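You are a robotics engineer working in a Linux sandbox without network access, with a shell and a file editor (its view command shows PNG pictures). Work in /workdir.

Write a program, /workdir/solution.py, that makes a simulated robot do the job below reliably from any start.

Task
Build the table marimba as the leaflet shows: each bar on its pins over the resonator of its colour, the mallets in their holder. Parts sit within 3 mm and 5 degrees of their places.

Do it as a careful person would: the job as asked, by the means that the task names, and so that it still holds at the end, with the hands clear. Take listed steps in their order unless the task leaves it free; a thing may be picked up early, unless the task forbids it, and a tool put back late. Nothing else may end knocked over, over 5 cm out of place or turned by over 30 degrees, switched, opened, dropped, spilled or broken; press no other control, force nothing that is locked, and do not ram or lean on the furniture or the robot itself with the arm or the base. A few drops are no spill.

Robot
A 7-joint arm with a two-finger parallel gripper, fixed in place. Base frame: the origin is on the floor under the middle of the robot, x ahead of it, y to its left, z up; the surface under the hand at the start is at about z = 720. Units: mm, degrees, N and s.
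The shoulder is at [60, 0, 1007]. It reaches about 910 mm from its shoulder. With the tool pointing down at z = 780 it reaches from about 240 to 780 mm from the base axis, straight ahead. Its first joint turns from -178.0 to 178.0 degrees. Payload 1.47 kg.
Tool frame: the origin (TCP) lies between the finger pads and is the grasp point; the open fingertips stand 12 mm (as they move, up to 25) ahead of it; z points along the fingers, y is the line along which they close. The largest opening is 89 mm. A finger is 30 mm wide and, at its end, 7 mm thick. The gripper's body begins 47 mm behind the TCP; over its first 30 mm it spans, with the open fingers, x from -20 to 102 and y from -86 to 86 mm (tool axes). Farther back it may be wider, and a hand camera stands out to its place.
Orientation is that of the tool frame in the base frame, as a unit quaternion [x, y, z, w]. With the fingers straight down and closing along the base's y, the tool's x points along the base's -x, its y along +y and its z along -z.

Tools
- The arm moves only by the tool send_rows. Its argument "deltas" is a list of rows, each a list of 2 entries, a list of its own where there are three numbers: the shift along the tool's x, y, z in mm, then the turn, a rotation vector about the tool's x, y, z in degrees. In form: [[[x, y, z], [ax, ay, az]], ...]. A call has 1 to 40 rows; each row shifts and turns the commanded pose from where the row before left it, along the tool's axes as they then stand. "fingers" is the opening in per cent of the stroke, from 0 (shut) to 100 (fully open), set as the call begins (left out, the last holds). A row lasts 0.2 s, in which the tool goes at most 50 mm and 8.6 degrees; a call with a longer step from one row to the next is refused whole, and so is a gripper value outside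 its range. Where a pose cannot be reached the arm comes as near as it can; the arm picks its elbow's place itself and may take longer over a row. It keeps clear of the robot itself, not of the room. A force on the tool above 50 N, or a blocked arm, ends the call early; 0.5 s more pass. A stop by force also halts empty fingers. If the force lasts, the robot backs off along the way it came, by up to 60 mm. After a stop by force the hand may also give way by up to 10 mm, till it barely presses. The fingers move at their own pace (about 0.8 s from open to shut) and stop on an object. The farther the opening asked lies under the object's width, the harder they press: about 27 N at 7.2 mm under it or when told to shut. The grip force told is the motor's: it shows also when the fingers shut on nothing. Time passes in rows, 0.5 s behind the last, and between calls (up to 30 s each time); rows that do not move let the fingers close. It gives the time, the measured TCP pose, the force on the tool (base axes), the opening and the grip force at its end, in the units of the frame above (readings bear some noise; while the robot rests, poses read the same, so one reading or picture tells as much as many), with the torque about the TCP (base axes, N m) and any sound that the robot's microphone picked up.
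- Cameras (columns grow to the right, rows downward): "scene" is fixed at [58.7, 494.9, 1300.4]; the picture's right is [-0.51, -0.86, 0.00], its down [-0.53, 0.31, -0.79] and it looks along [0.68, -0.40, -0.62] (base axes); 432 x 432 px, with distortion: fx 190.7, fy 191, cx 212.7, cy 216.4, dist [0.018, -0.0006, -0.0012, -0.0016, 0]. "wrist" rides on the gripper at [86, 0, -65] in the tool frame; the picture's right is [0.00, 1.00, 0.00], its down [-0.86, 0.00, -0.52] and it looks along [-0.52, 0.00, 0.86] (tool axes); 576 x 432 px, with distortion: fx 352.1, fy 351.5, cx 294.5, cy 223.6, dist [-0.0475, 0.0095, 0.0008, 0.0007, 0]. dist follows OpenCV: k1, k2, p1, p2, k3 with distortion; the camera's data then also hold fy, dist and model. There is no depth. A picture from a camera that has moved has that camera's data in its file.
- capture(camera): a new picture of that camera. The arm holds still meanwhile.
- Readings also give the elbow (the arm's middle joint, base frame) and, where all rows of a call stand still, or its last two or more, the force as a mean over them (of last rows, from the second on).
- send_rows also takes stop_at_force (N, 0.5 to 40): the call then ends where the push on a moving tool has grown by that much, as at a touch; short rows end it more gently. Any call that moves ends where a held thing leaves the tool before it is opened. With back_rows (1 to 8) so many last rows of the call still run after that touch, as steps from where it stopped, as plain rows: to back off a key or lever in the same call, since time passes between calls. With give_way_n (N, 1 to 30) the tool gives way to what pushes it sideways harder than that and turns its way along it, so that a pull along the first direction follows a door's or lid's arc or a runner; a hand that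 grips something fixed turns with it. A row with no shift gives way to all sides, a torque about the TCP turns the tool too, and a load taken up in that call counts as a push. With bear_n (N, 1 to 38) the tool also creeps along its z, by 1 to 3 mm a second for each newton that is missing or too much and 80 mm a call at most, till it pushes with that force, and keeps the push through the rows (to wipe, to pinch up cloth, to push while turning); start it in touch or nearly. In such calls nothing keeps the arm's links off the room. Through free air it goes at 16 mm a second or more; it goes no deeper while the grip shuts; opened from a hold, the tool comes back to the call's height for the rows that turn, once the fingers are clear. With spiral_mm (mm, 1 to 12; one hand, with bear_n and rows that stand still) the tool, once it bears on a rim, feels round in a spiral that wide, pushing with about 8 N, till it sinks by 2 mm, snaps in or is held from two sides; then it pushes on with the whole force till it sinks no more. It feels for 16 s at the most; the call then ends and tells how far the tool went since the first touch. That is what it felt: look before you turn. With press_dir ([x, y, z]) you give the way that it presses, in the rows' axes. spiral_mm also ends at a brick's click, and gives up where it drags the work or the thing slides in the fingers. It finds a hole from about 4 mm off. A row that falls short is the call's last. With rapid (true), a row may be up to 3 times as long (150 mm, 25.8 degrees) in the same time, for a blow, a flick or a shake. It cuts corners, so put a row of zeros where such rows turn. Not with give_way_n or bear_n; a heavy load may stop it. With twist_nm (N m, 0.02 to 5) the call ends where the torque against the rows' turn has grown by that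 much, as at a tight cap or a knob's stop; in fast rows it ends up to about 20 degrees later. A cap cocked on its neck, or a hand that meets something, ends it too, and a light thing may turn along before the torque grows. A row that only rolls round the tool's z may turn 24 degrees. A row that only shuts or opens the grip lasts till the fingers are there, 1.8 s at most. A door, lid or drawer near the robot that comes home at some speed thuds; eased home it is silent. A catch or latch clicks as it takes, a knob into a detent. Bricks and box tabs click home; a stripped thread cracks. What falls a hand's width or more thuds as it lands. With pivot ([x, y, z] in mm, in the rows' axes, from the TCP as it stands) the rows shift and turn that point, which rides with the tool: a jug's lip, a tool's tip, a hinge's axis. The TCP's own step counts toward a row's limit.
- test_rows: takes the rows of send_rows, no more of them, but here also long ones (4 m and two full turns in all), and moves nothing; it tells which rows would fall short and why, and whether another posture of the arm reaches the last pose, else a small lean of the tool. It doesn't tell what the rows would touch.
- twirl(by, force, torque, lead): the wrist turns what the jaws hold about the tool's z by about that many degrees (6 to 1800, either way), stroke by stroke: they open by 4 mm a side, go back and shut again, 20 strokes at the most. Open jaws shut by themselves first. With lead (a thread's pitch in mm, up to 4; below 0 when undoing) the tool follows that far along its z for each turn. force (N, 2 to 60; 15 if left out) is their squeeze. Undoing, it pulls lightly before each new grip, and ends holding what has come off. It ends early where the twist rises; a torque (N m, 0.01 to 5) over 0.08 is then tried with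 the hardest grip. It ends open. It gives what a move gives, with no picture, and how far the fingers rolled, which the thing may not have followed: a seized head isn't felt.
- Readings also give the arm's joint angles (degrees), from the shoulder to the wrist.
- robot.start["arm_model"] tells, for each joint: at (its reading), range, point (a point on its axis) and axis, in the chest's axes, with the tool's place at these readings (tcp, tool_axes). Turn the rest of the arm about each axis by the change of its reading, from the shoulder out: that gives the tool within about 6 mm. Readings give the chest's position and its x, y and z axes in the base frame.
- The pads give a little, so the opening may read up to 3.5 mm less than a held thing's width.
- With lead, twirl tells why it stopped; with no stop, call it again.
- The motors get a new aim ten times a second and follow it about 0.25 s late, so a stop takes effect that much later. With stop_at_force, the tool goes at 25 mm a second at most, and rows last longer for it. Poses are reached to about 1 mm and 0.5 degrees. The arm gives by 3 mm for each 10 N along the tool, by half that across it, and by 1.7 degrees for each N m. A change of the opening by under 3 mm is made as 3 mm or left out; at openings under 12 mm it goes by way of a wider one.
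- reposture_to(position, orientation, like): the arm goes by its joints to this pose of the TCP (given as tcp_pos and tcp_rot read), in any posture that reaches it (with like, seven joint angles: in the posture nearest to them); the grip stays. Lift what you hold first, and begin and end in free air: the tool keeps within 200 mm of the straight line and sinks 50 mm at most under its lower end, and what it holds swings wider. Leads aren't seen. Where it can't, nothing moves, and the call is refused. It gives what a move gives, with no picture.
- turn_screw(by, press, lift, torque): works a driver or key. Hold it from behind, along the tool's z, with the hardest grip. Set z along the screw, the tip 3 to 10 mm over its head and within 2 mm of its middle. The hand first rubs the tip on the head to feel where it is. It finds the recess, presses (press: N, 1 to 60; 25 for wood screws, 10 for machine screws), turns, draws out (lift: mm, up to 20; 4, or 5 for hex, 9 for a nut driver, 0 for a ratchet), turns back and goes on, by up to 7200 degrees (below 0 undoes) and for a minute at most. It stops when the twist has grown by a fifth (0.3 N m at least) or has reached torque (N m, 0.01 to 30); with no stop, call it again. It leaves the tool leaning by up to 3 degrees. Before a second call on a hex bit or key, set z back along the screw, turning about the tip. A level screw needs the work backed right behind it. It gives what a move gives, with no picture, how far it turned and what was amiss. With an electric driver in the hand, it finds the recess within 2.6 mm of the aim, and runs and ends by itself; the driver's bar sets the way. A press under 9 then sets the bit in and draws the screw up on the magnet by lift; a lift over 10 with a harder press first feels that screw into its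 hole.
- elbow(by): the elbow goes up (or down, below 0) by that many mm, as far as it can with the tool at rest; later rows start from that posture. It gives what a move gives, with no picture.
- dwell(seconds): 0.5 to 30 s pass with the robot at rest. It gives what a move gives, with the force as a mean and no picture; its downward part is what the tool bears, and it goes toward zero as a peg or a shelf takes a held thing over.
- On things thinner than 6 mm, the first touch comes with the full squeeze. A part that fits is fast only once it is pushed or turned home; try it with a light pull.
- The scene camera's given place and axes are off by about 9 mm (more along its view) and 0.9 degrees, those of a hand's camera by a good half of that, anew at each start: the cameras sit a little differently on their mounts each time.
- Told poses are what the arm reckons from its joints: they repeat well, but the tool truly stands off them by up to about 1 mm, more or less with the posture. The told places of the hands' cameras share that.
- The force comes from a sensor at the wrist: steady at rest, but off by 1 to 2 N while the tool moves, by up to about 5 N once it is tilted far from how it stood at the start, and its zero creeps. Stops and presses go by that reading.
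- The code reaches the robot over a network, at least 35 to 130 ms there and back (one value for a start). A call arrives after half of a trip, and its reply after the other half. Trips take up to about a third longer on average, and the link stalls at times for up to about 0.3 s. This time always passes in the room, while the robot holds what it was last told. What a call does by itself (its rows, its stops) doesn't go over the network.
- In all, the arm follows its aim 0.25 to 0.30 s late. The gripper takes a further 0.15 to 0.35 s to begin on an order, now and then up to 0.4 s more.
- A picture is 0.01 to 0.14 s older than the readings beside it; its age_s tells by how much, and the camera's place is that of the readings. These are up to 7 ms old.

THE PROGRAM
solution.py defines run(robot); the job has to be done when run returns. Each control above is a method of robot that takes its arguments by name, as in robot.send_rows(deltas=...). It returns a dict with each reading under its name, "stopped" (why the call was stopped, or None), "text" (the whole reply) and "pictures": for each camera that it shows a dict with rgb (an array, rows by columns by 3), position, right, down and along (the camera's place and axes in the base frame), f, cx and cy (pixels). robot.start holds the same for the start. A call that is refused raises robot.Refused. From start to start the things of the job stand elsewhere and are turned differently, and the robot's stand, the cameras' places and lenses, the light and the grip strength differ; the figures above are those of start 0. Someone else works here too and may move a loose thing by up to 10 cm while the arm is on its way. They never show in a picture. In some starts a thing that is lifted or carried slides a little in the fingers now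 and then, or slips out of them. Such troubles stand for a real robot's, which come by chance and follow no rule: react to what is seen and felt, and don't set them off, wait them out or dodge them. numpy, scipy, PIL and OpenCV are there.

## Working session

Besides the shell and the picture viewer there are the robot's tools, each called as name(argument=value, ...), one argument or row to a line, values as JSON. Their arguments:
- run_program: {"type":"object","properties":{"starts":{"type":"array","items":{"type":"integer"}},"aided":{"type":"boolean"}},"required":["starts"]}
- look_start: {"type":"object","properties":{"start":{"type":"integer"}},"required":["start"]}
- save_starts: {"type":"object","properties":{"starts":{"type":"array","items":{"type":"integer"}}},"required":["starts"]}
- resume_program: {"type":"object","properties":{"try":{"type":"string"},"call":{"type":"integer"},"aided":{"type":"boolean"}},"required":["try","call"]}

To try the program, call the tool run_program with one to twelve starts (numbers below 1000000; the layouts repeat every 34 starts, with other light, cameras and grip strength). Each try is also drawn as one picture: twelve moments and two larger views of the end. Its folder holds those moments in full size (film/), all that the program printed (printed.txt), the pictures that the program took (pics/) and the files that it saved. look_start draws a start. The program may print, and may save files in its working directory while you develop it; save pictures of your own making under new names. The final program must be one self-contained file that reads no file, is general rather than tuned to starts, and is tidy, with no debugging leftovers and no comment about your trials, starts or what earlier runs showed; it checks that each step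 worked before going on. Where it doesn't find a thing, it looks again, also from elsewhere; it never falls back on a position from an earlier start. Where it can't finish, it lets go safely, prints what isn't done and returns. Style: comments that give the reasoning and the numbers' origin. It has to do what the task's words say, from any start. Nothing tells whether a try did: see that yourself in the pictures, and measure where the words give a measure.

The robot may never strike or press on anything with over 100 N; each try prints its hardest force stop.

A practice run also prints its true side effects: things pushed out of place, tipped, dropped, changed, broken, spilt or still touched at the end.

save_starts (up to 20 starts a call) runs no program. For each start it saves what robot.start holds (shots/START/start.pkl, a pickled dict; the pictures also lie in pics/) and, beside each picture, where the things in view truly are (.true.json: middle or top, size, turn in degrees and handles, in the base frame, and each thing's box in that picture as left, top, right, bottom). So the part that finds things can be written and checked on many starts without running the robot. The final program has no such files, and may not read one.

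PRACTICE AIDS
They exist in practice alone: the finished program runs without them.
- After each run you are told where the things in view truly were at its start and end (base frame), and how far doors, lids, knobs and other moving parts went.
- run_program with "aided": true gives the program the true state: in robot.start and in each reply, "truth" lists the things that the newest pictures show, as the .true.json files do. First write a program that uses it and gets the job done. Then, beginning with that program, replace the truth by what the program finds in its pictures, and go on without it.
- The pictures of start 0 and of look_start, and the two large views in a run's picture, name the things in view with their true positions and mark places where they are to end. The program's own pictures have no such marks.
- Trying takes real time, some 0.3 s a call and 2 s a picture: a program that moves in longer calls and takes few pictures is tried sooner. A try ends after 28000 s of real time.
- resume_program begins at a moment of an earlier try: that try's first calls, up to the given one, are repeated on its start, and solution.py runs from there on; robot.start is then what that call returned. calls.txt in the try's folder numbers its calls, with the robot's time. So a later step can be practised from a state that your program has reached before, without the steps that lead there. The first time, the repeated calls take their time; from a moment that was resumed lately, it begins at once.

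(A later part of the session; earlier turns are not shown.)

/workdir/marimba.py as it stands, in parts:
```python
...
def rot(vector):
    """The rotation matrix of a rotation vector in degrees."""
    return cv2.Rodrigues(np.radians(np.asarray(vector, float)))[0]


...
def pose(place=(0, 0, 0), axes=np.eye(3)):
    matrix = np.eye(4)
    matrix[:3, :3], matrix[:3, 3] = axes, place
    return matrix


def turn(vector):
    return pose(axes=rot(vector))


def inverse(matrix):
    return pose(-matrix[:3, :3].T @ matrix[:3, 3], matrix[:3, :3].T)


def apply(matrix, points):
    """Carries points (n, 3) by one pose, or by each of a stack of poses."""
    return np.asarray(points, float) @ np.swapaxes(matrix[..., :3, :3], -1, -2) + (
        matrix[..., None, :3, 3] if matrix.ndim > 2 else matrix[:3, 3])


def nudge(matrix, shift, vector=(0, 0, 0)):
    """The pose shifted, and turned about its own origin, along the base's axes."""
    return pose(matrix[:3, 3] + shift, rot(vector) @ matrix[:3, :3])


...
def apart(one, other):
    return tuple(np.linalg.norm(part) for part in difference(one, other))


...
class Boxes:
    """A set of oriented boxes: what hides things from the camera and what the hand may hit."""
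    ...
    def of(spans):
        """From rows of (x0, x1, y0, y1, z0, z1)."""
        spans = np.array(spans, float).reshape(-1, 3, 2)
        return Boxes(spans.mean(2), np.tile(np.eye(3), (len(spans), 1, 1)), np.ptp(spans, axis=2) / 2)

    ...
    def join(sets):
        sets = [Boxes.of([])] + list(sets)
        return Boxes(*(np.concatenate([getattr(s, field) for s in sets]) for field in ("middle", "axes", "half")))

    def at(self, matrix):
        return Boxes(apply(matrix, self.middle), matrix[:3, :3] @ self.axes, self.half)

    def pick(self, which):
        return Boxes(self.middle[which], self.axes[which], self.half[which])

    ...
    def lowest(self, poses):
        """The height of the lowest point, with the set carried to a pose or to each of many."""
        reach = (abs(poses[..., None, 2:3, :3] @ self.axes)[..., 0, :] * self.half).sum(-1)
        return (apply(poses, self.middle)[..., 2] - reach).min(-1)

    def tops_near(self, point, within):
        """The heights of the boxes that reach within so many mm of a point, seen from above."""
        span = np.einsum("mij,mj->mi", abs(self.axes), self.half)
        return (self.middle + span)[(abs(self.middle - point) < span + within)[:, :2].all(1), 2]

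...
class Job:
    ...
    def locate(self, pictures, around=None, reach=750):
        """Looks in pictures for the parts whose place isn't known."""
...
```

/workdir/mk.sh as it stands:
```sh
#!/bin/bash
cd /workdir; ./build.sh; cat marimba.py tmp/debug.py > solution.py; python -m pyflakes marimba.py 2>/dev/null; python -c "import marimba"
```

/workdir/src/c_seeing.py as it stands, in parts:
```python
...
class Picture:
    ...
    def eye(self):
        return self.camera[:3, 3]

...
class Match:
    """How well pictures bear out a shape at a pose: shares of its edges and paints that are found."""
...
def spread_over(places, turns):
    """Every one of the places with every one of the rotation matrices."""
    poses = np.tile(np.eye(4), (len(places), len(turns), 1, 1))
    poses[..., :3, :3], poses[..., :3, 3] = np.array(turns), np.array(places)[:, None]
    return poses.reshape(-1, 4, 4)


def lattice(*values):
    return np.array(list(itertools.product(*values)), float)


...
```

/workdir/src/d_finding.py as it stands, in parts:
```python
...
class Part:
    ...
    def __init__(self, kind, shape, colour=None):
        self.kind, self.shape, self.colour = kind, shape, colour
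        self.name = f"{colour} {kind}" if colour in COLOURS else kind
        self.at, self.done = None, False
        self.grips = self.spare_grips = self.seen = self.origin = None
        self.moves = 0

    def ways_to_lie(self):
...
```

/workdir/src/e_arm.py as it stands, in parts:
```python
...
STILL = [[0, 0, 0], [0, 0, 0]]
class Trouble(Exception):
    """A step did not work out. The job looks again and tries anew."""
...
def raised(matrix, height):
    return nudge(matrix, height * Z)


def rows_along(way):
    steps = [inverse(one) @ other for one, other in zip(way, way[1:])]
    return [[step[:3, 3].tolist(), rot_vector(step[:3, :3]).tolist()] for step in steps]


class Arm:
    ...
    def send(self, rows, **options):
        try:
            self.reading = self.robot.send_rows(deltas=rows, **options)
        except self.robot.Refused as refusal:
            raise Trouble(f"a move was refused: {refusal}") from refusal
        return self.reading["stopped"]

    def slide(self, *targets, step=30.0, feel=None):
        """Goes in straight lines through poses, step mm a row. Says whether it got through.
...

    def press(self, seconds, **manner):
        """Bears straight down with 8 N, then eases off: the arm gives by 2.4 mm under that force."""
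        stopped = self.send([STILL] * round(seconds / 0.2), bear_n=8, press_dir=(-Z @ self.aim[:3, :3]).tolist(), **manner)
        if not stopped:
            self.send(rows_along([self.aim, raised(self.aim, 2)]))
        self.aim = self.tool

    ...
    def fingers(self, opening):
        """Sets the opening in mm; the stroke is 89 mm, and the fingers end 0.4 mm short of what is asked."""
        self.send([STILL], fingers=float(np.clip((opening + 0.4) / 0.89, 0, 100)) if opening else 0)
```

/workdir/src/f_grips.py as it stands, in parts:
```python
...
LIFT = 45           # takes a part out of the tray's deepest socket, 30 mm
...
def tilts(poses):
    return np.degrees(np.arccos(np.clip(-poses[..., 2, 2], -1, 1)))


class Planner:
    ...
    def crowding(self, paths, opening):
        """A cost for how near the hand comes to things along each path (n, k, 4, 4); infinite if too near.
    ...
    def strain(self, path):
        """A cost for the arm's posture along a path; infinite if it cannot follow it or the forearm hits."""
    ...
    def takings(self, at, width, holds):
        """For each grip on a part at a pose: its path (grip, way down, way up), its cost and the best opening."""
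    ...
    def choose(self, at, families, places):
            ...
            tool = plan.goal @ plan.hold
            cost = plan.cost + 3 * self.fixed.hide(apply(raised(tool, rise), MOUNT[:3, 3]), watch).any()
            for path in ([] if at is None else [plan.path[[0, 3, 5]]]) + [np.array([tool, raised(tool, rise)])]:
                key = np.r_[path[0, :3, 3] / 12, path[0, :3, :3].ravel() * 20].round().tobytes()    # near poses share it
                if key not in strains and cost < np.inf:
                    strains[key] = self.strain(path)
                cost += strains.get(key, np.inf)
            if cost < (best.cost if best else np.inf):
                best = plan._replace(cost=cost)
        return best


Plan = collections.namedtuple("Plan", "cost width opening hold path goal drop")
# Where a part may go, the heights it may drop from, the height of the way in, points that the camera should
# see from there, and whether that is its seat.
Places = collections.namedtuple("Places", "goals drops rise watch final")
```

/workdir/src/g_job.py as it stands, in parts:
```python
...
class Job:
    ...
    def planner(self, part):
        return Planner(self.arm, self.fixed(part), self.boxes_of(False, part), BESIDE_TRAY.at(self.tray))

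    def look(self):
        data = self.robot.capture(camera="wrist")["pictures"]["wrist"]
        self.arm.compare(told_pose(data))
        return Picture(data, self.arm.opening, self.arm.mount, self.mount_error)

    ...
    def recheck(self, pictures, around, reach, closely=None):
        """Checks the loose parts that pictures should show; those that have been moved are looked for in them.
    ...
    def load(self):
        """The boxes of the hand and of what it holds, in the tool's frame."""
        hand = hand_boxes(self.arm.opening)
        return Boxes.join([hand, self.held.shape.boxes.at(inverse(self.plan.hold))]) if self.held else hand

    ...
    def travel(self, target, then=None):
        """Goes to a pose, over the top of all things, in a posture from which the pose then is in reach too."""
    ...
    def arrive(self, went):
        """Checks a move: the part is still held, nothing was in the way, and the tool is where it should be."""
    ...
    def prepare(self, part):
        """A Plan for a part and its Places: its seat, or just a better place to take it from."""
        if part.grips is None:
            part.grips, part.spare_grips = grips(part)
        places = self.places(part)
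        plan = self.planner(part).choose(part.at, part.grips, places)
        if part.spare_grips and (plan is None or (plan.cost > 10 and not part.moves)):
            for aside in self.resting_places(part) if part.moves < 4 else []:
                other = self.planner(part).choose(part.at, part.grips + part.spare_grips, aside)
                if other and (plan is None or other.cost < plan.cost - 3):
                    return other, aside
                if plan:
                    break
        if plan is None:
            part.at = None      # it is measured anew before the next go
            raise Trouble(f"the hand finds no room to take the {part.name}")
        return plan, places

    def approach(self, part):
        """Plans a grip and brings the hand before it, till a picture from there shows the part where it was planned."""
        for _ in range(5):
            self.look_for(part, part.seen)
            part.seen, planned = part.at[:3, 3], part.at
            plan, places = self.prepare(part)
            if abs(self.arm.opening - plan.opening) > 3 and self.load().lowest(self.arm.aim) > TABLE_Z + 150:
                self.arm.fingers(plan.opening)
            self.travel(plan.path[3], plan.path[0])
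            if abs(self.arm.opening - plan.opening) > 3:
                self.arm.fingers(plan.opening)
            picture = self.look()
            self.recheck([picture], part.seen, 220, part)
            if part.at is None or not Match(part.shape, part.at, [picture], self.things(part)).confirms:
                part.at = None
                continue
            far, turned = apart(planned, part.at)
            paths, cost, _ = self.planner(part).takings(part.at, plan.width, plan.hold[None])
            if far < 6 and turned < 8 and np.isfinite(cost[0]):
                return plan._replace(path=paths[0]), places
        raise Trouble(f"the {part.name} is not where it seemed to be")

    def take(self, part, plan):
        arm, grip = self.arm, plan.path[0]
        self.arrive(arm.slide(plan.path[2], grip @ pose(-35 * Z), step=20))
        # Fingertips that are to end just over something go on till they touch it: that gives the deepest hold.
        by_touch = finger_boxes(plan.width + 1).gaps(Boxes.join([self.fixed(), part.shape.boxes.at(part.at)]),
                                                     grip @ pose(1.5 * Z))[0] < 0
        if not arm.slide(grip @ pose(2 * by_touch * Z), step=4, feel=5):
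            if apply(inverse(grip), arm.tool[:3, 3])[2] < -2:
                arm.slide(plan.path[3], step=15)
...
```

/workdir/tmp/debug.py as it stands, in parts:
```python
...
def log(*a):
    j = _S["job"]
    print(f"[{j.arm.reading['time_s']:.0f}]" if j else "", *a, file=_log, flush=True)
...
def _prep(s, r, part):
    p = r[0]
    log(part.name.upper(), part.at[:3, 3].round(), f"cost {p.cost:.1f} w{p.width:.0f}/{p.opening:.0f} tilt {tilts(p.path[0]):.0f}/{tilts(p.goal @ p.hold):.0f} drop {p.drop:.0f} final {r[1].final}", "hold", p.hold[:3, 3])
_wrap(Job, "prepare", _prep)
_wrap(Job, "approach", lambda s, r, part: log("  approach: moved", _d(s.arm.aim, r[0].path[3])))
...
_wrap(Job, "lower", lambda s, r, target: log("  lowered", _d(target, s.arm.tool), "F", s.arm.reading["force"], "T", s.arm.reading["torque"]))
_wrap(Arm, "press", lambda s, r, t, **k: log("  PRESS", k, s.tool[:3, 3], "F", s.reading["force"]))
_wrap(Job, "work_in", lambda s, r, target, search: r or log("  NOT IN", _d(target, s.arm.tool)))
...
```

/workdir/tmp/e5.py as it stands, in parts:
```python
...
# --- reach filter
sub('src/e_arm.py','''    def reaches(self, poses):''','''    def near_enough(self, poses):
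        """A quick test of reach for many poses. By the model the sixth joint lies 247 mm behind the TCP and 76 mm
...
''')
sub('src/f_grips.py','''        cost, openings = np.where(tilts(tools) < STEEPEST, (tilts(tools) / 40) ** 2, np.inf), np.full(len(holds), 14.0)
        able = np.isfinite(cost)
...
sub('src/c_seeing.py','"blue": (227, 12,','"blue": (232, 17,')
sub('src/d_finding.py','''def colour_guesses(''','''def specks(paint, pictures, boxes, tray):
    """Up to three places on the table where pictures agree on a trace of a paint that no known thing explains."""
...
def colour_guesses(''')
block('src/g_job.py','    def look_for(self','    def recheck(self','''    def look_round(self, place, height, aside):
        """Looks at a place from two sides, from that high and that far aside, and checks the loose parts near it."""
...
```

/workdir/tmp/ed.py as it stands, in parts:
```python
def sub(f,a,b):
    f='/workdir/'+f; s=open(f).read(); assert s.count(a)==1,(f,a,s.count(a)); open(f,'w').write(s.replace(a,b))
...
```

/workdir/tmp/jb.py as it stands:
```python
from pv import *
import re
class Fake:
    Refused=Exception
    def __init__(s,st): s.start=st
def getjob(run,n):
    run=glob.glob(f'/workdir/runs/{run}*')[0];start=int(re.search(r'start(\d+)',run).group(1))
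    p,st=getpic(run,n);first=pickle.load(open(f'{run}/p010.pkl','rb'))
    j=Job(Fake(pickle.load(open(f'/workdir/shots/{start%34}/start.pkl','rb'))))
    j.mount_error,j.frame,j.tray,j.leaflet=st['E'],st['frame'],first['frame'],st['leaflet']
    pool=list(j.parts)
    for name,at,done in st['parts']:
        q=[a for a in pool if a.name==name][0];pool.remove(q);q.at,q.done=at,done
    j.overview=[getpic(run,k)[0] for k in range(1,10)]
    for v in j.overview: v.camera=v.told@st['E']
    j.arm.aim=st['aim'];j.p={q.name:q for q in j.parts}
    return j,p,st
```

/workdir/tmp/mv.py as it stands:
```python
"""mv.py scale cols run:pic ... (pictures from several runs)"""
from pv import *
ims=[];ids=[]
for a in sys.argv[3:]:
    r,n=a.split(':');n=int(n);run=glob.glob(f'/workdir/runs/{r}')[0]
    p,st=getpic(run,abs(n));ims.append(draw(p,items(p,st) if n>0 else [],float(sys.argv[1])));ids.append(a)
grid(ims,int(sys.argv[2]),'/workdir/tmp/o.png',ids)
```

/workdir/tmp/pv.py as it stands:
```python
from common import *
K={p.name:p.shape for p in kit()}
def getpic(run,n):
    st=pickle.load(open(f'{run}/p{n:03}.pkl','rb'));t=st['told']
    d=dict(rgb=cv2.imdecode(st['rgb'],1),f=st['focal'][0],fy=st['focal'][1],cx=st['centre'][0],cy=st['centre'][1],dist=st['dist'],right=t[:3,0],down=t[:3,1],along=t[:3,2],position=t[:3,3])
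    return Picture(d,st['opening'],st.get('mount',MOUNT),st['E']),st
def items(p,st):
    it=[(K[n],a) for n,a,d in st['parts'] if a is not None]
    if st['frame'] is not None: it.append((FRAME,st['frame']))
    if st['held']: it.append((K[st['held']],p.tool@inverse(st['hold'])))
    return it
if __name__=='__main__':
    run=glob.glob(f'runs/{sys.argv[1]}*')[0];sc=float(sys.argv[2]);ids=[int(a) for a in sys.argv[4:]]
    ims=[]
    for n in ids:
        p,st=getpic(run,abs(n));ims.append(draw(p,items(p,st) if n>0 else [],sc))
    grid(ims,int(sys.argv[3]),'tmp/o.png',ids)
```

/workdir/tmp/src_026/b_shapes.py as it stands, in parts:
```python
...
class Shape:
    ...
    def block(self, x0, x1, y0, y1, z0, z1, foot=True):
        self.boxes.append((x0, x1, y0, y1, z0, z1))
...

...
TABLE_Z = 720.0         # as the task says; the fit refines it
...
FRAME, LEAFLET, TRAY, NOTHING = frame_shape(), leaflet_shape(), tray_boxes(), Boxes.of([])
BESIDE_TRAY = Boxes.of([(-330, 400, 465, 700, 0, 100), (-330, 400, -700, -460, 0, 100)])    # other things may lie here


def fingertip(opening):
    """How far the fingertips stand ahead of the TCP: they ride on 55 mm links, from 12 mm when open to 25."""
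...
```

```bash
cd /workdir && export OMP_NUM_THREADS=1 OPENBLAS_NUM_THREADS=1; python tmp/mv.py 1.0 2 026_start45:-3 026_start45:-4 026_start61:-4 026_start61:28; grep -n "RED RES" -A14 runs/026_start61/log.txt | cut -c1-220 | head -60; cat runs/026_start61/printed.txt | head -20
```

```text
69:[231] RED RESONATOR [455. 208. 746.] cost 15.6 w14/28 tilt 11/10 drop 0 final False hold [-39.17 -14.02  -6.75]
70-[239]   pic 28 lag [ 0.16  0.36  0.1  -0.07 -0.09  0.15] q [ 14.   9.  22. 126. -18.  50. -44.]
71-[239]   approach: moved [ 0.23  1.01 -0.14 -0.2   0.41 -0.14]
72-[246]   stop: stopped in row 5: the held thing left the tool; the commanded pose is now the measured one F [0.2, -0.1, 0.1] T [0.01, 0.03, -0.01] w 0.0
73-[246]   ! take the red resonator slipped out of the fingers
74-[249]   pic 29 lag [-0.27 -0.09 -0.11 -0.21 -0.12 -0.02] q [ 27. -40.   0. 147. -18.  49. -26.]
75-[253]   pic 30 lag [-0.21 -0.09  0.19  0.03 -0.21  0.2 ] q [ -15.  -25.   -2.  132.   23.   75. -160.]
76-[257]   pic 31 lag [ 0.1  -0.1   0.77 -0.26  0.13 -0.  ] q [-31. -37.  -0. 142.  18.  54.  24.]
77-[257]   sits orange resonator 3 edges 0.98 n 207 [ 0.47  0.03  0.08 -0.   -0.02  0.16]
78-[257]   sits yellow resonator 3 edges 0.97 n 213 [ 0.58 -0.32  0.06 -0.   -0.01  0.31]
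79-[257]   sits green resonator 3 edges 0.98 n 191 [ 0.43  0.25  0.08 -0.   -0.02 -0.09]
80-[257]   sits teal resonator 3 edges 0.98 n 171 [ 0.63  0.15  0.09 -0.   -0.02 -0.1 ]
81-[257]   sits blue resonator 3 edges 0.98 n 174 [ 0.59 -0.32  0.1   0.   -0.    0.08]
82-[257]   sits purple resonator 3 edges 0.97 n 183 [ 0.5   0.34  0.11 -0.    0.   -0.2 ]
83-[261]   pic 32 lag [ 0.51  0.29  0.07 -0.11  0.15  0.17] q [ 37. -25.   2. 136. -26.  59. 102.]
red resonator: the red resonator slipped out of the fingers
red resonator: the hand finds no room to take the red resonator
red resonator: the hand finds no room to take the red resonator
red resonator: the hand finds no room to take the red resonator
red resonator: the hand finds no room to take the red resonator
red resonator: the hand finds no room to take the red resonator
Stopped: a step of the leaflet could not be finished
Not done: red resonator, panel, rail, rail, red bar, orange bar, yellow bar, green bar, teal bar, blue bar, purple bar, mallet, mallet
```

View /workdir/tmp/o.png

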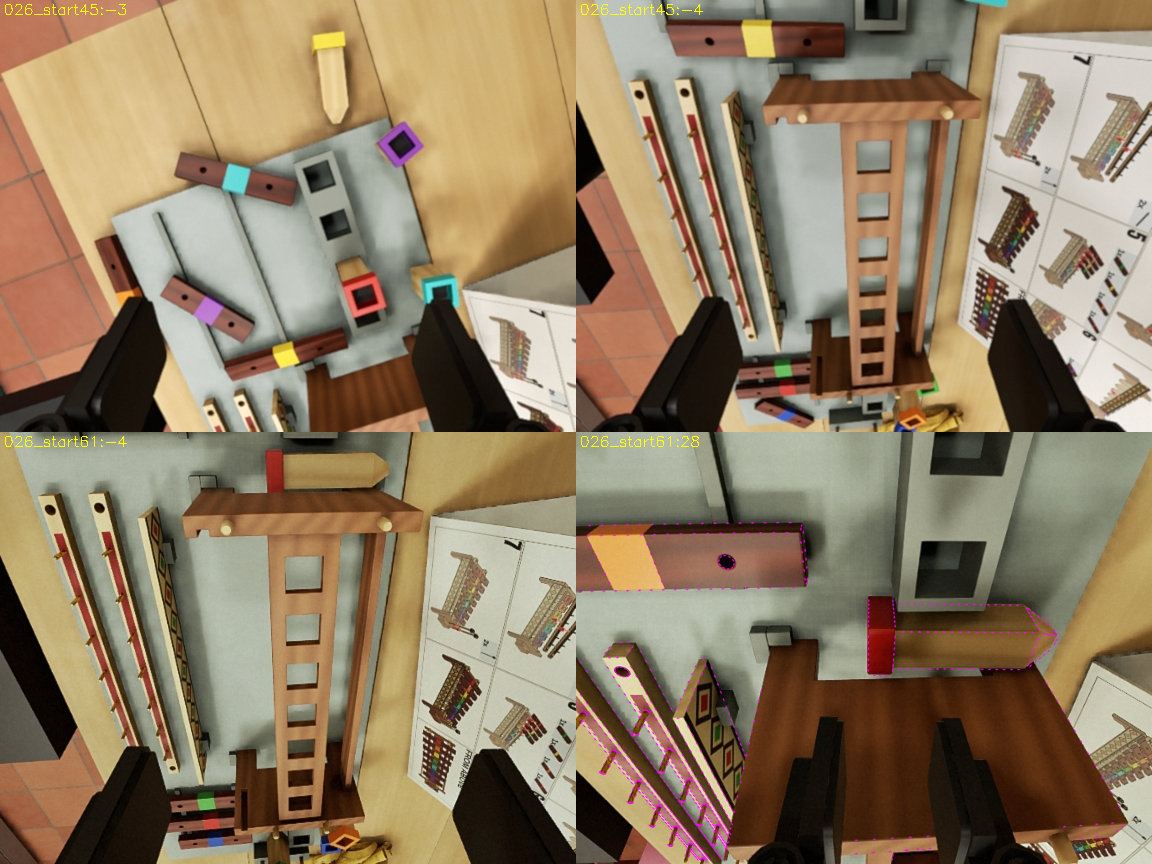

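```bash
cd /workdir && export OMP_NUM_THREADS=1 OPENBLAS_NUM_THREADS=1; rm -rf tmp/src_027; cp -r src tmp/src_027; cat tmp/ed.py; grep -n "def lattice" -A12 src/*.py | head -40
cat > tmp/e1.py <<'EOF'
from ed import *
sub('src/f_grips.py','''                best = plan._replace(cost=cost)
        return best
''','''                best = plan._replace(cost=cost)
        return best

    def dragging(self, shape, at, ground):
        """The tool's path (over, on and after) to drag a lying part into the open by the shut fingertips, or None.

        The rest of the part trails behind the spot that is pressed, so only that spot needs a free way.
        """
        things, drags = Boxes.join([self.fixed, self.loose]), []
        tall = things.pick(things.middle[:, 2] + things.half[:, 2] > TABLE_Z + 30)
        for spot in apply(at, np.r_[shape.ends, [shape.ends.mean(0)]]):
            spot[2] = shape.boxes.at(at).tops_near(spot, 0).max()
            piece = Boxes.of([(-13, 13, -13, 13, shape.boxes.lowest(at) + 2 - spot[2], 0)])
            for heading, far in itertools.product(range(0, 360, 15), (40, 70, 100)):
                way = spread_over(spot + np.outer(np.linspace(0, far, 20), rot(heading * Z) @ X), [np.eye(3)])
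                gaps = piece.gaps(things, way)
                if gaps.min() > min(gaps[0], 0) - 1 and piece.gaps(ground, way[-1])[0] < -13:
                    drags.append((far / 10 - piece.gaps(tall, way[-1], 70)[0], way[[0, 10, -1], :3, 3]))
        turns = np.array([rot(yaw * Z) @ rot(pitch * Y) @ rot(roll * X) for yaw, pitch, roll in
                          lattice(range(0, 360, 30), 180 + np.array((0, 12, -12, 25, -25, 45, -45)), (0, 20, -20))])
        # Of slanting fingertips, the lowest edge or corner touches.
        corner = np.c_[-np.sign(turns[:, 2, :2].round(2)) * (13, 7), np.full(len(turns), fingertip(0))]
        tools = spread_over([0 * Z], turns)
        tools[:, :3, 3] = -np.einsum("nij,nj->ni", turns, corner)
        for _, way in sorted(drags, key=lambda drag: drag[0])[:60]:
            paths = np.stack([pose(point) @ tools for point in (way[0] + LIFT * Z, *way, way[-1] + LIFT * Z)], 1)
            cost = self.crowding(paths, 0) + (tilts(tools) / 40) ** 2
            cost[np.argsort(cost)[40:]] = np.inf
            cost += [self.strain(path) if able else 0 for path, able in zip(paths, np.isfinite(cost))]
            if cost.min() < 10:
                return paths[cost.argmin(), [0, 1, 3]]
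        return None
''')
sub('src/b_shapes.py','''# other things may lie here
''','''# other things may lie here
OPEN_GROUND = Boxes.of([(-215, 200, -480, 490, -100, 100)])      # clear of the table's edges and of such things
''')
sub('src/g_job.py','''                if plan:
                    break
        if plan is None:
            part.at = None      # it is measured anew before the next go
            raise Trouble(f"the hand finds no room to take the {part.name}")
        return plan, places
''','''                if plan:
                    break
        return plan, places

    def face(self, part, before, on, opening):
        """Brings the hand before a part. Says whether a picture from there shows the part where it was thought."""
        arm, planned = self.arm, part.at
        if abs(arm.opening - opening) > 3 and self.load().lowest(arm.aim) > TABLE_Z + 150:
            arm.fingers(opening)
        self.travel(before, on)
        if abs(arm.opening - opening) > 3:
            arm.fingers(opening)
        picture = self.look()
        self.recheck([picture], part.seen, 220, part)
        if part.at is None or not Match(part.shape, part.at, [picture], self.things(part)).confirms:
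            part.at = None
            return False
        far, turned = apart(planned, part.at)
        return far < 6 and turned < 8

    def drag(self, part):
        """Drags a part that the hand has no room to take. The pads have more friction on it than the ground has."""
        arm, path = self.arm, None
        # At first it gets another look, and the other parts get their turn, which may make room.
        if part.cornered and -part.shape.boxes.lowest(turn(180 * X) @ part.at) < TABLE_Z + 70:
            path = self.planner(part).dragging(part.shape, part.at, OPEN_GROUND.at(self.tray))
        if path is None:
            part.at, part.cornered = None, True
            raise Trouble(f"the hand finds no room to take the {part.name}")
        over, on, after = path
        if self.face(part, over, on, 0):
            if arm.slide(raised(on, 10), step=5, feel=5) and not arm.slide(raised(on, -10), step=2, feel=4):
                arm.press(0, shift=after[:3, 3] - on[:3, 3], give_way_n=4)
                part.seen = part.seen + after[:3, 3] - on[:3, 3]
            part.at = None
            self.arrive(arm.slide(raised(arm.aim, LIFT), step=12))
''')
block('src/g_job.py','''            part.seen, planned = part.at[:3, 3], part.at
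''','''        raise Trouble(f"the {part.name} is not where it seemed to be")''','''            part.seen = part.at[:3, 3]
            plan, places = self.prepare(part)
            if plan is None:
                self.drag(part)
            elif self.face(part, plan.path[3], plan.path[0], plan.opening):
                paths, cost, _ = self.planner(part).takings(part.at, plan.width, plan.hold[None])
                if np.isfinite(cost[0]):
                    return plan._replace(path=paths[0]), places
''')
sub('src/d_finding.py','''        self.moves = 0
''','''        self.moves, self.cornered = 0, False
''')
sub('src/e_arm.py','''    def press(self, seconds, **manner):
        """Bears straight down with 8 N, then eases off: the arm gives by 2.4 mm under that force."""
        stopped = self.send([STILL] * round(seconds / 0.2), bear_n=8, press_dir=(-Z @ self.aim[:3, :3]).tolist(), **manner)
''','''    def press(self, seconds, shift=0 * Z, **manner):
        """Bears straight down with 8 N, still or on its way, then eases off: the arm gives by 2.4 mm under that."""
        way = [nudge(self.aim, share * shift) for share in np.linspace(0, 1, round(seconds / 0.2) + 1)]
        stopped = self.send(rows_along(way), bear_n=8, press_dir=(-Z @ self.aim[:3, :3]).tolist(), **manner)
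''')
sub('src/g_job.py','arm.press(0, shift=after[:3, 3] - on[:3, 3], give_way_n=4)','arm.press(5, after[:3, 3] - on[:3, 3], give_way_n=4)')
sub('tmp/debug.py','''    p = r[0]
''','''    p = r[0]
    if p is None: return log(part.name.upper(), part.at[:3, 3].round(), "NO PLAN")
''')
sub('tmp/debug.py','''lambda s, r, t, **k: log("  PRESS", k,''','''lambda s, r, t, *a, **k: log("  PRESS", a, k,''')
EOF
cd tmp && python e1.py && cd .. && ./mk.sh && sed -n '/def approach/,/def take/p' src/g_job.py
```

```text
def sub(f,a,b):
    f='/workdir/'+f; s=open(f).read(); assert s.count(a)==1,(f,a,s.count(a)); open(f,'w').write(s.replace(a,b))
def block(f,a,b,new):
    f='/workdir/'+f; s=open(f).read(); assert s.count(a)==1,(f,a,s.count(a)); i=s.index(a); j=s.index(b,i+1) if b else len(s); open(f,'w').write(s[:i]+new+s[j:])
src/c_seeing.py:280:def lattice(*values):
src/c_seeing.py-281-    return np.array(list(itertools.product(*values)), float)
src/c_seeing.py-282-
src/c_seeing.py-283-
src/c_seeing.py-284-def find_frame(picture, near, reach, yaws):
src/c_seeing.py-285-    """The frame's pose as one picture has it, looked for within reach of a pose, and its Match."""
src/c_seeing.py-286-    steps = np.arange(-reach, reach + 1, 4.0)
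src/c_seeing.py-287-    search = Search(FRAME, [picture], NOTHING, TABLE_Z + RACK_TOP)
src/c_seeing.py-288-    guesses = spread_over(near[:3, 3] + lattice(steps, steps, [0]), [rot(yaw * Z) @ near[:3, :3] for yaw in yaws])
src/c_seeing.py-289-    fits = [fit(FRAME, guess, [picture], NOTHING, play=(10, 10, 10, 0.7, 0.7, 2))
src/c_seeing.py-290-            for guess in search.best(guesses, (3, 3, 5, 0, 0, 1), keep=3)[0]]
src/c_seeing.py-291-    return max(((at, Match(FRAME, at, [picture], NOTHING)) for at in fits), key=lambda pair: pair[1].score)
src/c_seeing.py-292-
    def approach(self, part):
        """Plans a grip and brings the hand before it, till a picture from there shows the part where it was planned."""
        for _ in range(5):
            self.look_for(part, part.seen)
            part.seen = part.at[:3, 3]
            plan, places = self.prepare(part)
            if plan is None:
                self.drag(part)
            elif self.face(part, plan.path[3], plan.path[0], plan.opening):
                paths, cost, _ = self.planner(part).takings(part.at, plan.width, plan.hold[None])
                if np.isfinite(cost[0]):
                    return plan._replace(path=paths[0]), places
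        raise Trouble(f"the {part.name} is not where it seemed to be")

    def take(self, part, plan):
```

```bash
cd /workdir && export OMP_NUM_THREADS=1 OPENBLAS_NUM_THREADS=1; cat > tmp/e1.py <<'EOF'
from ed import *
sub('src/g_job.py','-part.shape.boxes.lowest(turn(180 * X) @ part.at) < TABLE_Z + 70','apply(part.at, part.shape.corners)[:, 2].max() < TABLE_Z + 70')
sub('src/g_job.py','''        if abs(arm.opening - opening) > 3 and self.load().lowest(arm.aim) > TABLE_Z + 150:
''','''        if arm.opening > opening + 3 or (arm.opening < opening - 3 and self.load().lowest(arm.aim) > TABLE_Z + 150):
''')
EOF
cd tmp && python e1.py && cd .. && ./mk.sh; cat > tmp/t45.py <<'EOF'
from jb import *
import time
for run,k,name in (('026_start45',92,'yellow bar'),('026_start61',28,'red resonator'),('026_start57',32,'purple resonator')):
    j,p,st=getjob(run,k);part=j.p[name];t=time.time()
    path=j.planner(part).dragging(part.shape,part.at,OPEN_GROUND.at(j.tray))
    print(run,time.time()-t)
    if path is not None:
        print((inverse(j.tray)@path[1]).round(2), (path[2]-path[1])[:3,3].round(), tilts(path[1]), apply(inverse(j.tray),part.at[:3,3]))
EOF
cd tmp; python t45.py; grep -n "pic 9[0-9]\|pic 10[0-4]\|YELLOW BAR\|!" ../runs/026_start45/log.txt | cut -c1-150 | tail -30;  sed -n 83,95p ../runs/026_start61/log.txt | cut -c1-150
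```

```text
225:[540]   ! approach the hand finds no room to take the yellow bar
244:[580] YELLOW BAR [ 385. -295.  730.] cost 3.2 w28/42 tilt 0/0 drop 0 final True hold [18.    0.   26.14]
254:[611]   ! travel there is no free way
302:[632]   ! travel there is no free way
303:[632]   ! travel there is no free way
309:[643]   ! prepare the hand finds no room to take the yellow bar
310:[643]   ! approach the hand finds no room to take the yellow bar
320:[664]   ! prepare the hand finds no room to take the yellow bar
321:[664]   ! approach the hand finds no room to take the yellow bar
322:[667]   pic 90 lag [ 0.42 -0.38  0.41  0.14  0.07  0.29] q [ 16. -33.  -0. 144. -12.  43. -41.]
323:[670]   pic 91 lag [ 0.07 -0.46  0.4  -0.06 -0.12 -0.12] q [ -19.  -12.   -2.  121.   23.   76. -165.]
324:[674]   pic 92 lag [-0.07  0.17 -0.15  0.05  0.26 -0.15] q [-34. -22.   0. 131.  20.  51.  19.]
328:[678]   pic 93 lag [ 0.37  0.65  0.14 -0.08  0.05  0.01] q [ 33. -28.   2. 138. -24.  64.  99.]
329:[682]   pic 94 lag [ 0.29 -0.31 -0.14  0.02  0.04 -0.24] q [ 17. -30.  -1. 140.  23.  61. -92.]
331:[682]   ! prepare the hand finds no room to take the yellow bar
332:[682]   ! approach the hand finds no room to take the yellow bar
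333:[685]   pic 95 lag [ 0.68  0.09 -0.11  0.29  0.03 -0.09] q [ 16. -33.  -0. 144. -12.  43. -40.]
334:[688]   pic 96 lag [ 0.47 -0.46  0.09  0.02  0.02 -0.14] q [ -19.  -12.   -2.  121.   23.   76. -165.]
335:[693]   pic 97 lag [ 0.08 -0.21 -0.17 -0.01 -0.14  0.08] q [-33. -23.  -1. 132.  20.  50.  19.]
339:[696]   pic 98 lag [ 0.25 -0.15 -0.11 -0.16  0.1   0.15] q [ 34. -28.   2. 138. -24.  64.  99.]
340:[701]   pic 99 lag [-0.09 -0.19  0.33 -0.2   0.15  0.11] q [ 18. -30.  -1. 140.  23.  61. -92.]
342:[701]   ! prepare the hand finds no room to take the yellow bar
343:[701]   ! approach the hand finds no room to take the yellow bar
344:[704]   pic 100 lag [ 0.03  0.35 -0.19  0.12 -0.13  0.04] q [ 16. -34.  -0. 144. -12.  43. -40.]
345:[707]   pic 101 lag [ 0.5  -0.46  0.55 -0.09 -0.06 -0.19] q [ -19.  -12.   -2.  121.   23.   76. -165.]
346:[712]   pic 102 lag [-0.    0.04  0.01 -0.12  0.25 -0.06] q [-35. -22.   1. 131.  20.  51.  19.]
350:[715]   pic 103 lag [-0.33  0.15  0.38 -0.13  0.01 -0.07] q [ 33. -28.   2. 138. -24.  64.  99.]
351:[719]   pic 104 lag [ 0.79 -0.1  -0.34 -0.18  0.01  0.18] q [ 18. -30.  -1. 140.  23.  61. -92.]
353:[719]   ! prepare the hand finds no room to take the yellow bar
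354:[719]   ! approach the hand finds no room to take the yellow bar
[261]   pic 32 lag [ 0.51  0.29  0.07 -0.11  0.15  0.17] q [ 37. -25.   2. 136. -26.  59. 102.]
[265]   pic 33 lag [-0.08 -0.09  0.5  -0.11  0.07  0.12] q [ 22. -27.   0. 138.  26.  55. -94.]
[265]   located; missing []
[265]   ! prepare the hand finds no room to take the red resonator
[265]   ! approach the hand finds no room to take the red resonator
[270]   pic 34 lag [ 0.31  0.18  0.28 -0.07  0.1   0.24] q [ 28. -39.   0. 147. -18.  49. -26.]
[273]   pic 35 lag [ 0.12  0.13  0.27  0.04  0.01 -0.01] q [ -14.  -25.   -2.  132.   23.   75. -160.]
[278]   pic 36 lag [-0.15  0.1   0.66 -0.07 -0.14  0.14] q [-31. -37.  -0. 142.  18.  54.  23.]
[278]   sits orange resonator 3 edges 0.98 n 207 [ 0.57  0.11  0.05 -0.   -0.02  0.2 ]
[278]   sits yellow resonator 3 edges 0.98 n 213 [ 0.64 -0.28  0.04  0.   -0.01  0.29]
[278]   sits green resonator 3 edges 0.98 n 191 [ 0.53  0.24  0.06 -0.   -0.01  0.1 ]
[278]   sits teal resonator 3 edges 0.97 n 173 [ 0.73  0.16  0.07  0.   -0.01 -0.06]
[278]   sits blue resonator 3 edges 0.98 n 173 [ 0.72 -0.4   0.09 -0.   -0.    0.12]Traceback (most recent call last):
  File "/workdir/tmp/t45.py", line 5, in <module>
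    path=j.planner(part).dragging(part.shape,part.at,OPEN_GROUND.at(j.tray))
  File "/workdir/marimba.py", line 1354, in dragging
    for spot in apply(at, np.r_[shape.ends, [shape.ends.mean(0)]]):
                ~~~~~^^^^^^^^^^^^^^^^^^^^^^^^^^^^^^^^^^^^^^^^^^^^^
  File "/workdir/marimba.py", line 45, in apply
    return np.asarray(points, float) @ np.swapaxes(matrix[..., :3, :3], -1, -2) + (
                                                   ~~~~~~^^^^^^^^^^^^^
TypeError: 'NoneType' object is not subscriptable
```

```bash
cd /workdir && export OMP_NUM_THREADS=1 OPENBLAS_NUM_THREADS=1; sed -n 222,312p runs/026_start45/log.txt | grep -v "swing\|REFUSED" | cut -c1-140; grep -c REFUSED runs/026_start45/log.txt; cat > tmp/t45.py <<'EOF'
from jb import *
import time
for run,n,name in (('026_start45',103,'yellow bar'),('026_start61',28,'red resonator'),('026_start61',34,'red resonator'),('026_start57',32,'purple resonator')):
    j,p,st=getjob(run,n);part=j.p[name]
    if part.at is None:
        pics=[getpic('/workdir/runs/'+run,k)[0] for k in ({'026_start45':(98,99,103,104),'026_start61':(32,33)}[run])]
        j.locate(pics,None)
    t=time.time()
    path=j.planner(part).dragging(part.shape,part.at,OPEN_GROUND.at(j.tray))
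    print(run,time.time()-t);print((inverse(j.tray)@part.at).round(2)[:3])
    if path is not None:
        print((inverse(j.tray)@path[1]).round(2)[:3], (path[2]-path[1])[:3,3].round(), tilts(path[1]))
EOF
cd tmp; python t45.py
```

```text
[540]   pic 66 lag [-0.19 -0.21 -0.31  0.03  0.08  0.07] q [ 16.   0.  -9. 115.   1.  71.   6.]
[540]   sits orange bar 1 edges 0.91 n 83 [ 0.14 -0.23  0.    0.    0.    0.04]
[540]   ! prepare the hand finds no room to take the yellow bar
[540]   ! approach the hand finds no room to take the yellow bar
[540] GREEN BAR [ 391. -293.  741.] cost 1.3 w28/42 tilt 10/10 drop 0 final True hold [ 3.84  0.   21.8 ]
[547]   pic 67 lag [ 0.1  -0.15 -0.06  0.04  0.08  0.01] q [-28.  14. -10. 122.  -5.  53. -35.]
[547]   located; missing []
[547] GREEN BAR [ 392. -294.  741.] cost 3.4 w28/42 tilt 0/0 drop 0 final True hold [ 0.    0.   24.14]
[549]   pic 68 lag [-0.32 -0.44  0.25 -0.07 -0.    0.02] q [-32.   6. -10. 133.   2.  41. -43.]
[549]   approach: moved [ 0.15 -0.07 -0.   -0.   -0.   -0.07]
[556]   took: width 27.9 27.9 F [-1.5, -0.1, -0.5]
[562]   pic 69 lag [ 0.33  0.05 -0.26 -0.14  0.02  0.12] q [-12.   2.   8. 122.  -0.  56.  -4.]
[562]   held: change [-0.26  0.06 -0.54  0.01 -0.04  0.03] edges 0.92 paint 1.00 n 84
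[567]   lowered [ 0.29 -0.12  0.39 -0.12  0.01  0.08] F [-1.7, -0.2, 0.4] T [0.02, -0.25, -0.01]
[570]   pic 70 lag [-0.01 -0.12  0.42 -0.14  0.02  0.07] q [-12.  -0.   7. 118.  -0.  62.  -4.]
[570]   sits green bar 1 edges 0.93 n 95 [-0.15 -0.   -0.02  0.   -0.01  0.11]
[572]   pic 71 lag [-0.36  0.06  0.15 -0.31 -0.01 -0.07] q [ 16. -33.   0. 144. -13.  43. -40.]
[575]   pic 72 lag [ 0.47  0.23  0.52  0.07 -0.08 -0.28] q [ -19.  -12.   -2.  121.   24.   76. -165.]
[580]   pic 73 lag [ 0.64 -0.01  0.69  0.02 -0.09 -0.17] q [-33. -23.  -1. 131.  20.  50.  19.]
[580]   sits red bar 3 edges 0.96 n 323 [ 0.67  0.31 -0.   -0.01  0.05  0.19]
[580]   sits orange bar 3 edges 0.98 n 322 [ 0.47  0.35 -0.    0.    0.05  0.  ]
[580]   sits green bar 3 edges 0.98 n 292 [ 0.42 -0.16 -0.05 -0.    0.02  0.09]
[580] YELLOW BAR [ 385. -295.  730.] cost 3.2 w28/42 tilt 0/0 drop 0 final True hold [18.    0.   26.14]
[586]   pic 74 lag [ 0.43  0.23  0.28  0.16 -0.08  0.16] q [-36.   8.  -5. 131.   2.  40. -43.]
[586]   located; missing ['yellow bar']
[591]   pic 75 lag [-0.07 -0.1   0.22 -0.18 -0.08 -0.17] q [-35. -30.   0. 141. -25.  56.  92.]
[596]   pic 76 lag [ 0.51 -0.12  0.31 -0.2  -0.12 -0.02] q [ -55.  -27.    2.  137.   28.   62. -105.]
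[596]   located; missing ['yellow bar']
[603]   pic 77 lag [ 0.08  0.02  0.35  0.17  0.04 -0.01] q [ 47. -22.   2. 132. -31.  49.  66.]
[606]   pic 78 lag [ 0.56 -0.15  0.06 -0.13  0.31 -0.13] q [ 37.   2.  -3. 110.  14.  52. -43.]
[608]   pic 79 lag [-0.05  1.05  0.43 -0.21  0.02 -0.11] q [ 16.  -9.  -0. 118.  -4.  65. -73.]
[611]   pic 80 lag [ 0.57  0.54  0.06 -0.11  0.1   0.02] q [ -19.  -12.   -2.  121.   24.   75. -166.]
[611]   ! travel there is no free way
[632]   ! travel there is no free way
[632]   ! travel there is no free way
[634]   pic 81 lag [ 0.01 -0.15 -0.17 -0.23 -0.05 -0.12] q [-33. -28.   1. 136.  29.  80. -98.]
[638]   pic 82 lag [ 0.83 -0.01  0.12  0.03  0.06  0.03] q [-26.  -5.   2. 113.   5.  66.  64.]
[640]   pic 83 lag [-0.65 -0.89  0.03  0.03  0.22  0.07] q [-33.   7.  -6. 102. -12.  54.  36.]
[643]   pic 84 lag [-0.01  0.09 -0.11  0.04 -0.09  0.17] q [-52. -12.  -3. 122.  33.  52. -73.]
[643]   located; missing []
[643]   ! prepare the hand finds no room to take the yellow bar
[643]   ! approach the hand finds no room to take the yellow bar
[648]   pic 85 lag [ 0.14  0.27  0.   -0.31 -0.14 -0.25] q [ 16. -33.   0. 144. -13.  43. -39.]
[651]   pic 86 lag [ 0.23  0.18  0.24  0.02 -0.02 -0.15] q [ -20.  -12.   -2.  121.   24.   76. -165.]
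36
026_start45 0.25708937644958496
[[  1.     0.04   0.01 -92.33]
 [ -0.03   0.95  -0.32 210.38]
 [ -0.02   0.31   0.95  21.14]]
[[   1.     -0.      0.   -135.02]
 [  -0.     -0.94   -0.34  213.52]
 [   0.      0.34   -0.94   58.29]] [-35. -20.   0.] 19.999999999999993
026_start61 1.1073319911956787
[[  0.07   0.02  -1.   -19.5 ]
 [  0.    -1.    -0.02 193.24]
 [ -1.     0.    -0.07  26.05]]
026_start61 0.12752580642700195
[[ -0.04   0.07  -1.   -22.62]
 [ -0.    -1.    -0.07 199.91]
 [ -1.    -0.     0.04  25.75]]
[[  0.     1.     0.    66.09]
 [  0.91  -0.    -0.42 204.59]
 [ -0.42   0.    -0.91  66.02]] [87. 50.  0.] 25.000000000000004
026_start57 1.694770336151123
[[  0.03  -0.95   0.32 103.86]
 [  0.1    0.32   0.94 532.64]
 [ -0.99  -0.     0.11  17.7 ]]
[[  0.87  -0.47   0.17  89.95]
 [ -0.5   -0.81   0.3  492.43]
 [  0.    -0.34  -0.94  54.7 ]] [-61. -35.   0.] 19.999999999999993
```

```bash
cd /workdir && export OMP_NUM_THREADS=1 OPENBLAS_NUM_THREADS=1; cat > tmp/e1.py <<'EOF'
from ed import *
block('src/f_grips.py','''        turns = np.array([rot(yaw * Z) @ rot(pitch * Y) @ rot(roll * X) for yaw, pitch, roll in''','''            cost[np.argsort(cost)[40:]] = np.inf''','''        turns = [rot(yaw * Z) @ rot((180 + pitch) * Y) @ rot(roll * X)
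                 for yaw, pitch, roll in lattice(range(0, 360, 30), (0, 12, -12, 25, -25, 45, -45), (0, 20, -20, 38, -38))]
        tools = spread_over(7 * np.array([0 * Z, X, -X, Y, -Y]), turns)
        awkward = (tilts(tools) / 40) ** 2 + tools[:, :3, 3].any(1) / 2
        # Of slanting fingertips, the lowest edge or corner touches.
        corners = np.c_[-np.sign(tools[:, 2, :2].round(2)) * (13, 7), np.full(len(tools), fingertip(0))]
        tools[:, :3, 3] -= np.einsum("nij,nj->ni", tools[:, :3, :3], corners)
        for _, way in sorted(drags, key=lambda drag: drag[0])[:40]:
            paths = np.stack([pose(point) @ tools for point in (way[0] + LIFT * Z, *way, way[-1] + LIFT * Z)], 1)
            cost = self.crowding(paths, 0) + awkward
''')
EOF
cd tmp && python e1.py && cd .. && ./mk.sh; cd tmp; python t45.py; cd ..; python tmp/res.py 026_start61 34
```

```text
026_start45 0.862023115158081
[[  1.     0.04   0.01 -92.33]
 [ -0.03   0.95  -0.32 210.38]
 [ -0.02   0.31   0.95  21.14]]
[[   1.     -0.      0.   -135.02]
 [  -0.     -0.94   -0.34  213.52]
 [   0.      0.34   -0.94   58.29]] [-35. -20.   0.] 19.999999999999993
026_start61 0.30092501640319824
[[  0.07   0.02  -1.   -19.5 ]
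 [  0.    -1.    -0.02 193.24]
 [ -1.     0.    -0.07  26.05]]
[[  0.98  -0.13   0.16  77.08]
 [ -0.    -0.79  -0.62 204.38]
 [  0.21   0.6   -0.77  70.71]] [87. 50.  0.] 39.57504227884807
026_start61 0.41270971298217773
[[ -0.04   0.07  -1.   -22.62]
 [ -0.    -1.    -0.07 199.91]
 [ -1.    -0.     0.04  25.75]]
[[  0.     1.     0.    66.09]
 [  0.91  -0.    -0.42 211.59]
 [ -0.42   0.    -0.91  66.03]] [87. 50.  0.] 25.000000000000004
026_start57 0.6563332080841064
[[  0.03  -0.95   0.32 103.86]
 [  0.1    0.32   0.94 532.64]
 [ -0.99  -0.     0.11  17.7 ]]
[[ -0.5    0.81   0.3   89.27]
 [  0.87   0.47   0.17 493.11]
 [ -0.     0.34  -0.94  54.7 ]] [ 35. -20.   0.] 19.999999999999993
026_start61 call 150
```

```bash
cd /workdir && cat > tmp/x_stop.py <<'EOF'

_put3=Job.put
def _put4(s,places):
    _put3(s,places)
    if places.final: raise SystemExit
Job.put=_put4
_run5=run
def run(robot):
    try: _run5(robot)
    except SystemExit: pass
EOF
python tmp/res.py 026_start61 34 tmp/x_stop.py
```

```text
026_start61 call 150
```

resume_program(
  try="026_start61",
  call=150,
)

```text
start 61: the program crashed; ended at 270 s after 0 calls; force stops 0; side effects: none; picture: runs/027_start61/film.png
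truly, at the start (base frame, mm): red resonator middle [507.0, 209.0, 748.0], turned 1.0 degrees; red marimba bar middle [343.0, -300.0, 742.0], turned -90.0 degrees; orange resonator middle [542.0, -250.0, 777.0], turned -129.0 degrees; orange marimba bar middle [343.0, 255.0, 742.0], turned -90.0 degrees; yellow resonator middle [568.0, 431.0, 773.0], turned 172.0 degrees; yellow marimba bar middle [335.0, 490.0, 726.0], turned -101.0 degrees; green resonator middle [449.0, -365.0, 769.0], turned 43.0 degrees; green marimba bar middle [343.0, -245.0, 742.0], turned -90.0 degrees; teal resonator middle [553.0, 284.0, 765.0], turned -7.0 degrees; teal marimba bar middle [343.0, 420.0, 742.0], turned -90.0 degrees; blue resonator middle [534.0, -325.0, 761.0], turned -179.0 degrees; blue marimba bar middle [343.0, -355.0, 742.0], turned -90.0 degrees; purple resonator middle [490.0, 365.0, 757.0], turned -90.0 degrees; purple marimba bar middle [292.0, 345.0, 742.0], turned -110.0 degrees; inlaid front panel middle [351.0, 10.0, 753.0], turned -90.0 degrees; pin rail middle [307.0, 10.0, 745.0], turned -90.0 degrees
truly, at the end (base frame, mm): red resonator middle [505.0, 219.0, 743.0], turned -176.0 degrees; red marimba bar middle [343.0, -300.0, 742.0], turned -90.0 degrees; orange resonator middle [476.0, 105.0, 809.0], turned -90.0 degrees; orange marimba bar middle [343.0, 255.0, 742.0], turned -90.0 degrees; yellow resonator middle [476.0, 60.0, 813.0], turned -180.0 degrees; yellow marimba bar middle [335.0, 490.0, 726.0], turned -101.0 degrees; green resonator middle [475.0, 15.0, 817.0], turned -90.0 degrees; green marimba bar middle [343.0, -245.0, 742.0], turned -90.0 degrees; teal resonator middle [476.0, -30.0, 821.0], turned -90.0 degrees; teal marimba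 bar middle [343.0, 420.0, 742.0], turned -90.0 degrees; blue resonator middle [476.0, -75.0, 825.0], turned 90.0 degrees; blue marimba bar middle [343.0, -355.0, 742.0], turned -90.0 degrees; purple resonator middle [475.0, -120.0, 829.0], turned 180.0 degrees; purple marimba bar middle [292.0, 345.0, 742.0], turned -110.0 degrees; inlaid front panel middle [351.0, 10.0, 753.0], turned -90.0 degrees; pin rail middle [307.0, 10.0, 745.0], turned -90.0 degrees
Traceback (most recent call last):
  File "solution.py", line 2174, in run
    try: _run5(robot)
         ~~~~~^^^^^^^
  File "solution.py", line 2165, in run
    _run2(robot)
    ~~~~~^^^^^^^
  File "solution.py", line 2141, in run
    _run2(R())
    ~~~~~^^^^^
  File "solution.py", line 2141, in run
    _run2(R())
    ~~~~~^^^^^
  File "solution.py", line 2141, in run
    _run2(R())
    ~~~~~^^^^^
  File "solution.py", line 2135, in run
    class R:
RecursionError: maximum recursion depth exceeded
```

```bash
cd /workdir && sed -i 's/_run2/_run9/g' tmp/res.py && python tmp/res.py 026_start61 34 tmp/x_stop.py
```

```text
026_start61 call 150
```

resume_program(
  try="026_start61",
  call=150,
)

```text
start 61: the program ran to its end; ended at 516 s after 130 calls; force stops 0; side effects: none; picture: runs/028_start61/film.png
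truly, at the start (base frame, mm): red resonator middle [507.0, 209.0, 748.0], turned 1.0 degrees; red marimba bar middle [343.0, -300.0, 742.0], turned -90.0 degrees; orange resonator middle [542.0, -250.0, 777.0], turned -129.0 degrees; orange marimba bar middle [343.0, 255.0, 742.0], turned -90.0 degrees; yellow resonator middle [568.0, 431.0, 773.0], turned 172.0 degrees; yellow marimba bar middle [335.0, 490.0, 726.0], turned -101.0 degrees; green resonator middle [449.0, -365.0, 769.0], turned 43.0 degrees; green marimba bar middle [343.0, -245.0, 742.0], turned -90.0 degrees; teal resonator middle [553.0, 284.0, 765.0], turned -7.0 degrees; teal marimba bar middle [343.0, 420.0, 742.0], turned -90.0 degrees; blue resonator middle [534.0, -325.0, 761.0], turned -179.0 degrees; blue marimba bar middle [343.0, -355.0, 742.0], turned -90.0 degrees; purple resonator middle [490.0, 365.0, 757.0], turned -90.0 degrees; purple marimba bar middle [292.0, 345.0, 742.0], turned -110.0 degrees; inlaid front panel middle [351.0, 10.0, 753.0], turned -90.0 degrees; pin rail middle [307.0, 10.0, 745.0], turned -90.0 degrees
truly, at the end (base frame, mm): red resonator middle [474.0, 149.0, 805.0], turned -89.0 degrees; red marimba bar middle [343.0, -300.0, 742.0], turned -90.0 degrees; orange resonator middle [474.0, 104.0, 809.0], turned -90.0 degrees; orange marimba bar middle [343.0, 255.0, 742.0], turned -90.0 degrees; yellow resonator middle [475.0, 59.0, 813.0], turned -180.0 degrees; yellow marimba bar middle [335.0, 490.0, 726.0], turned -101.0 degrees; green resonator middle [474.0, 14.0, 817.0], turned -90.0 degrees; green marimba bar middle [343.0, -245.0, 742.0], turned -90.0 degrees; teal resonator middle [474.0, -31.0, 821.0], turned -90.0 degrees; teal marimba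 bar middle [343.0, 420.0, 742.0], turned -90.0 degrees; blue resonator middle [475.0, -76.0, 825.0], turned 90.0 degrees; blue marimba bar middle [343.0, -355.0, 742.0], turned -90.0 degrees; purple resonator middle [475.0, -120.0, 829.0], turned -180.0 degrees; purple marimba bar middle [292.0, 345.0, 742.0], turned -110.0 degrees; inlaid front panel middle [351.0, 10.0, 753.0], turned -90.0 degrees; pin rail middle [307.0, 10.0, 745.0], turned -90.0 degrees
red resonator: the hand finds no room to take the red resonator
```

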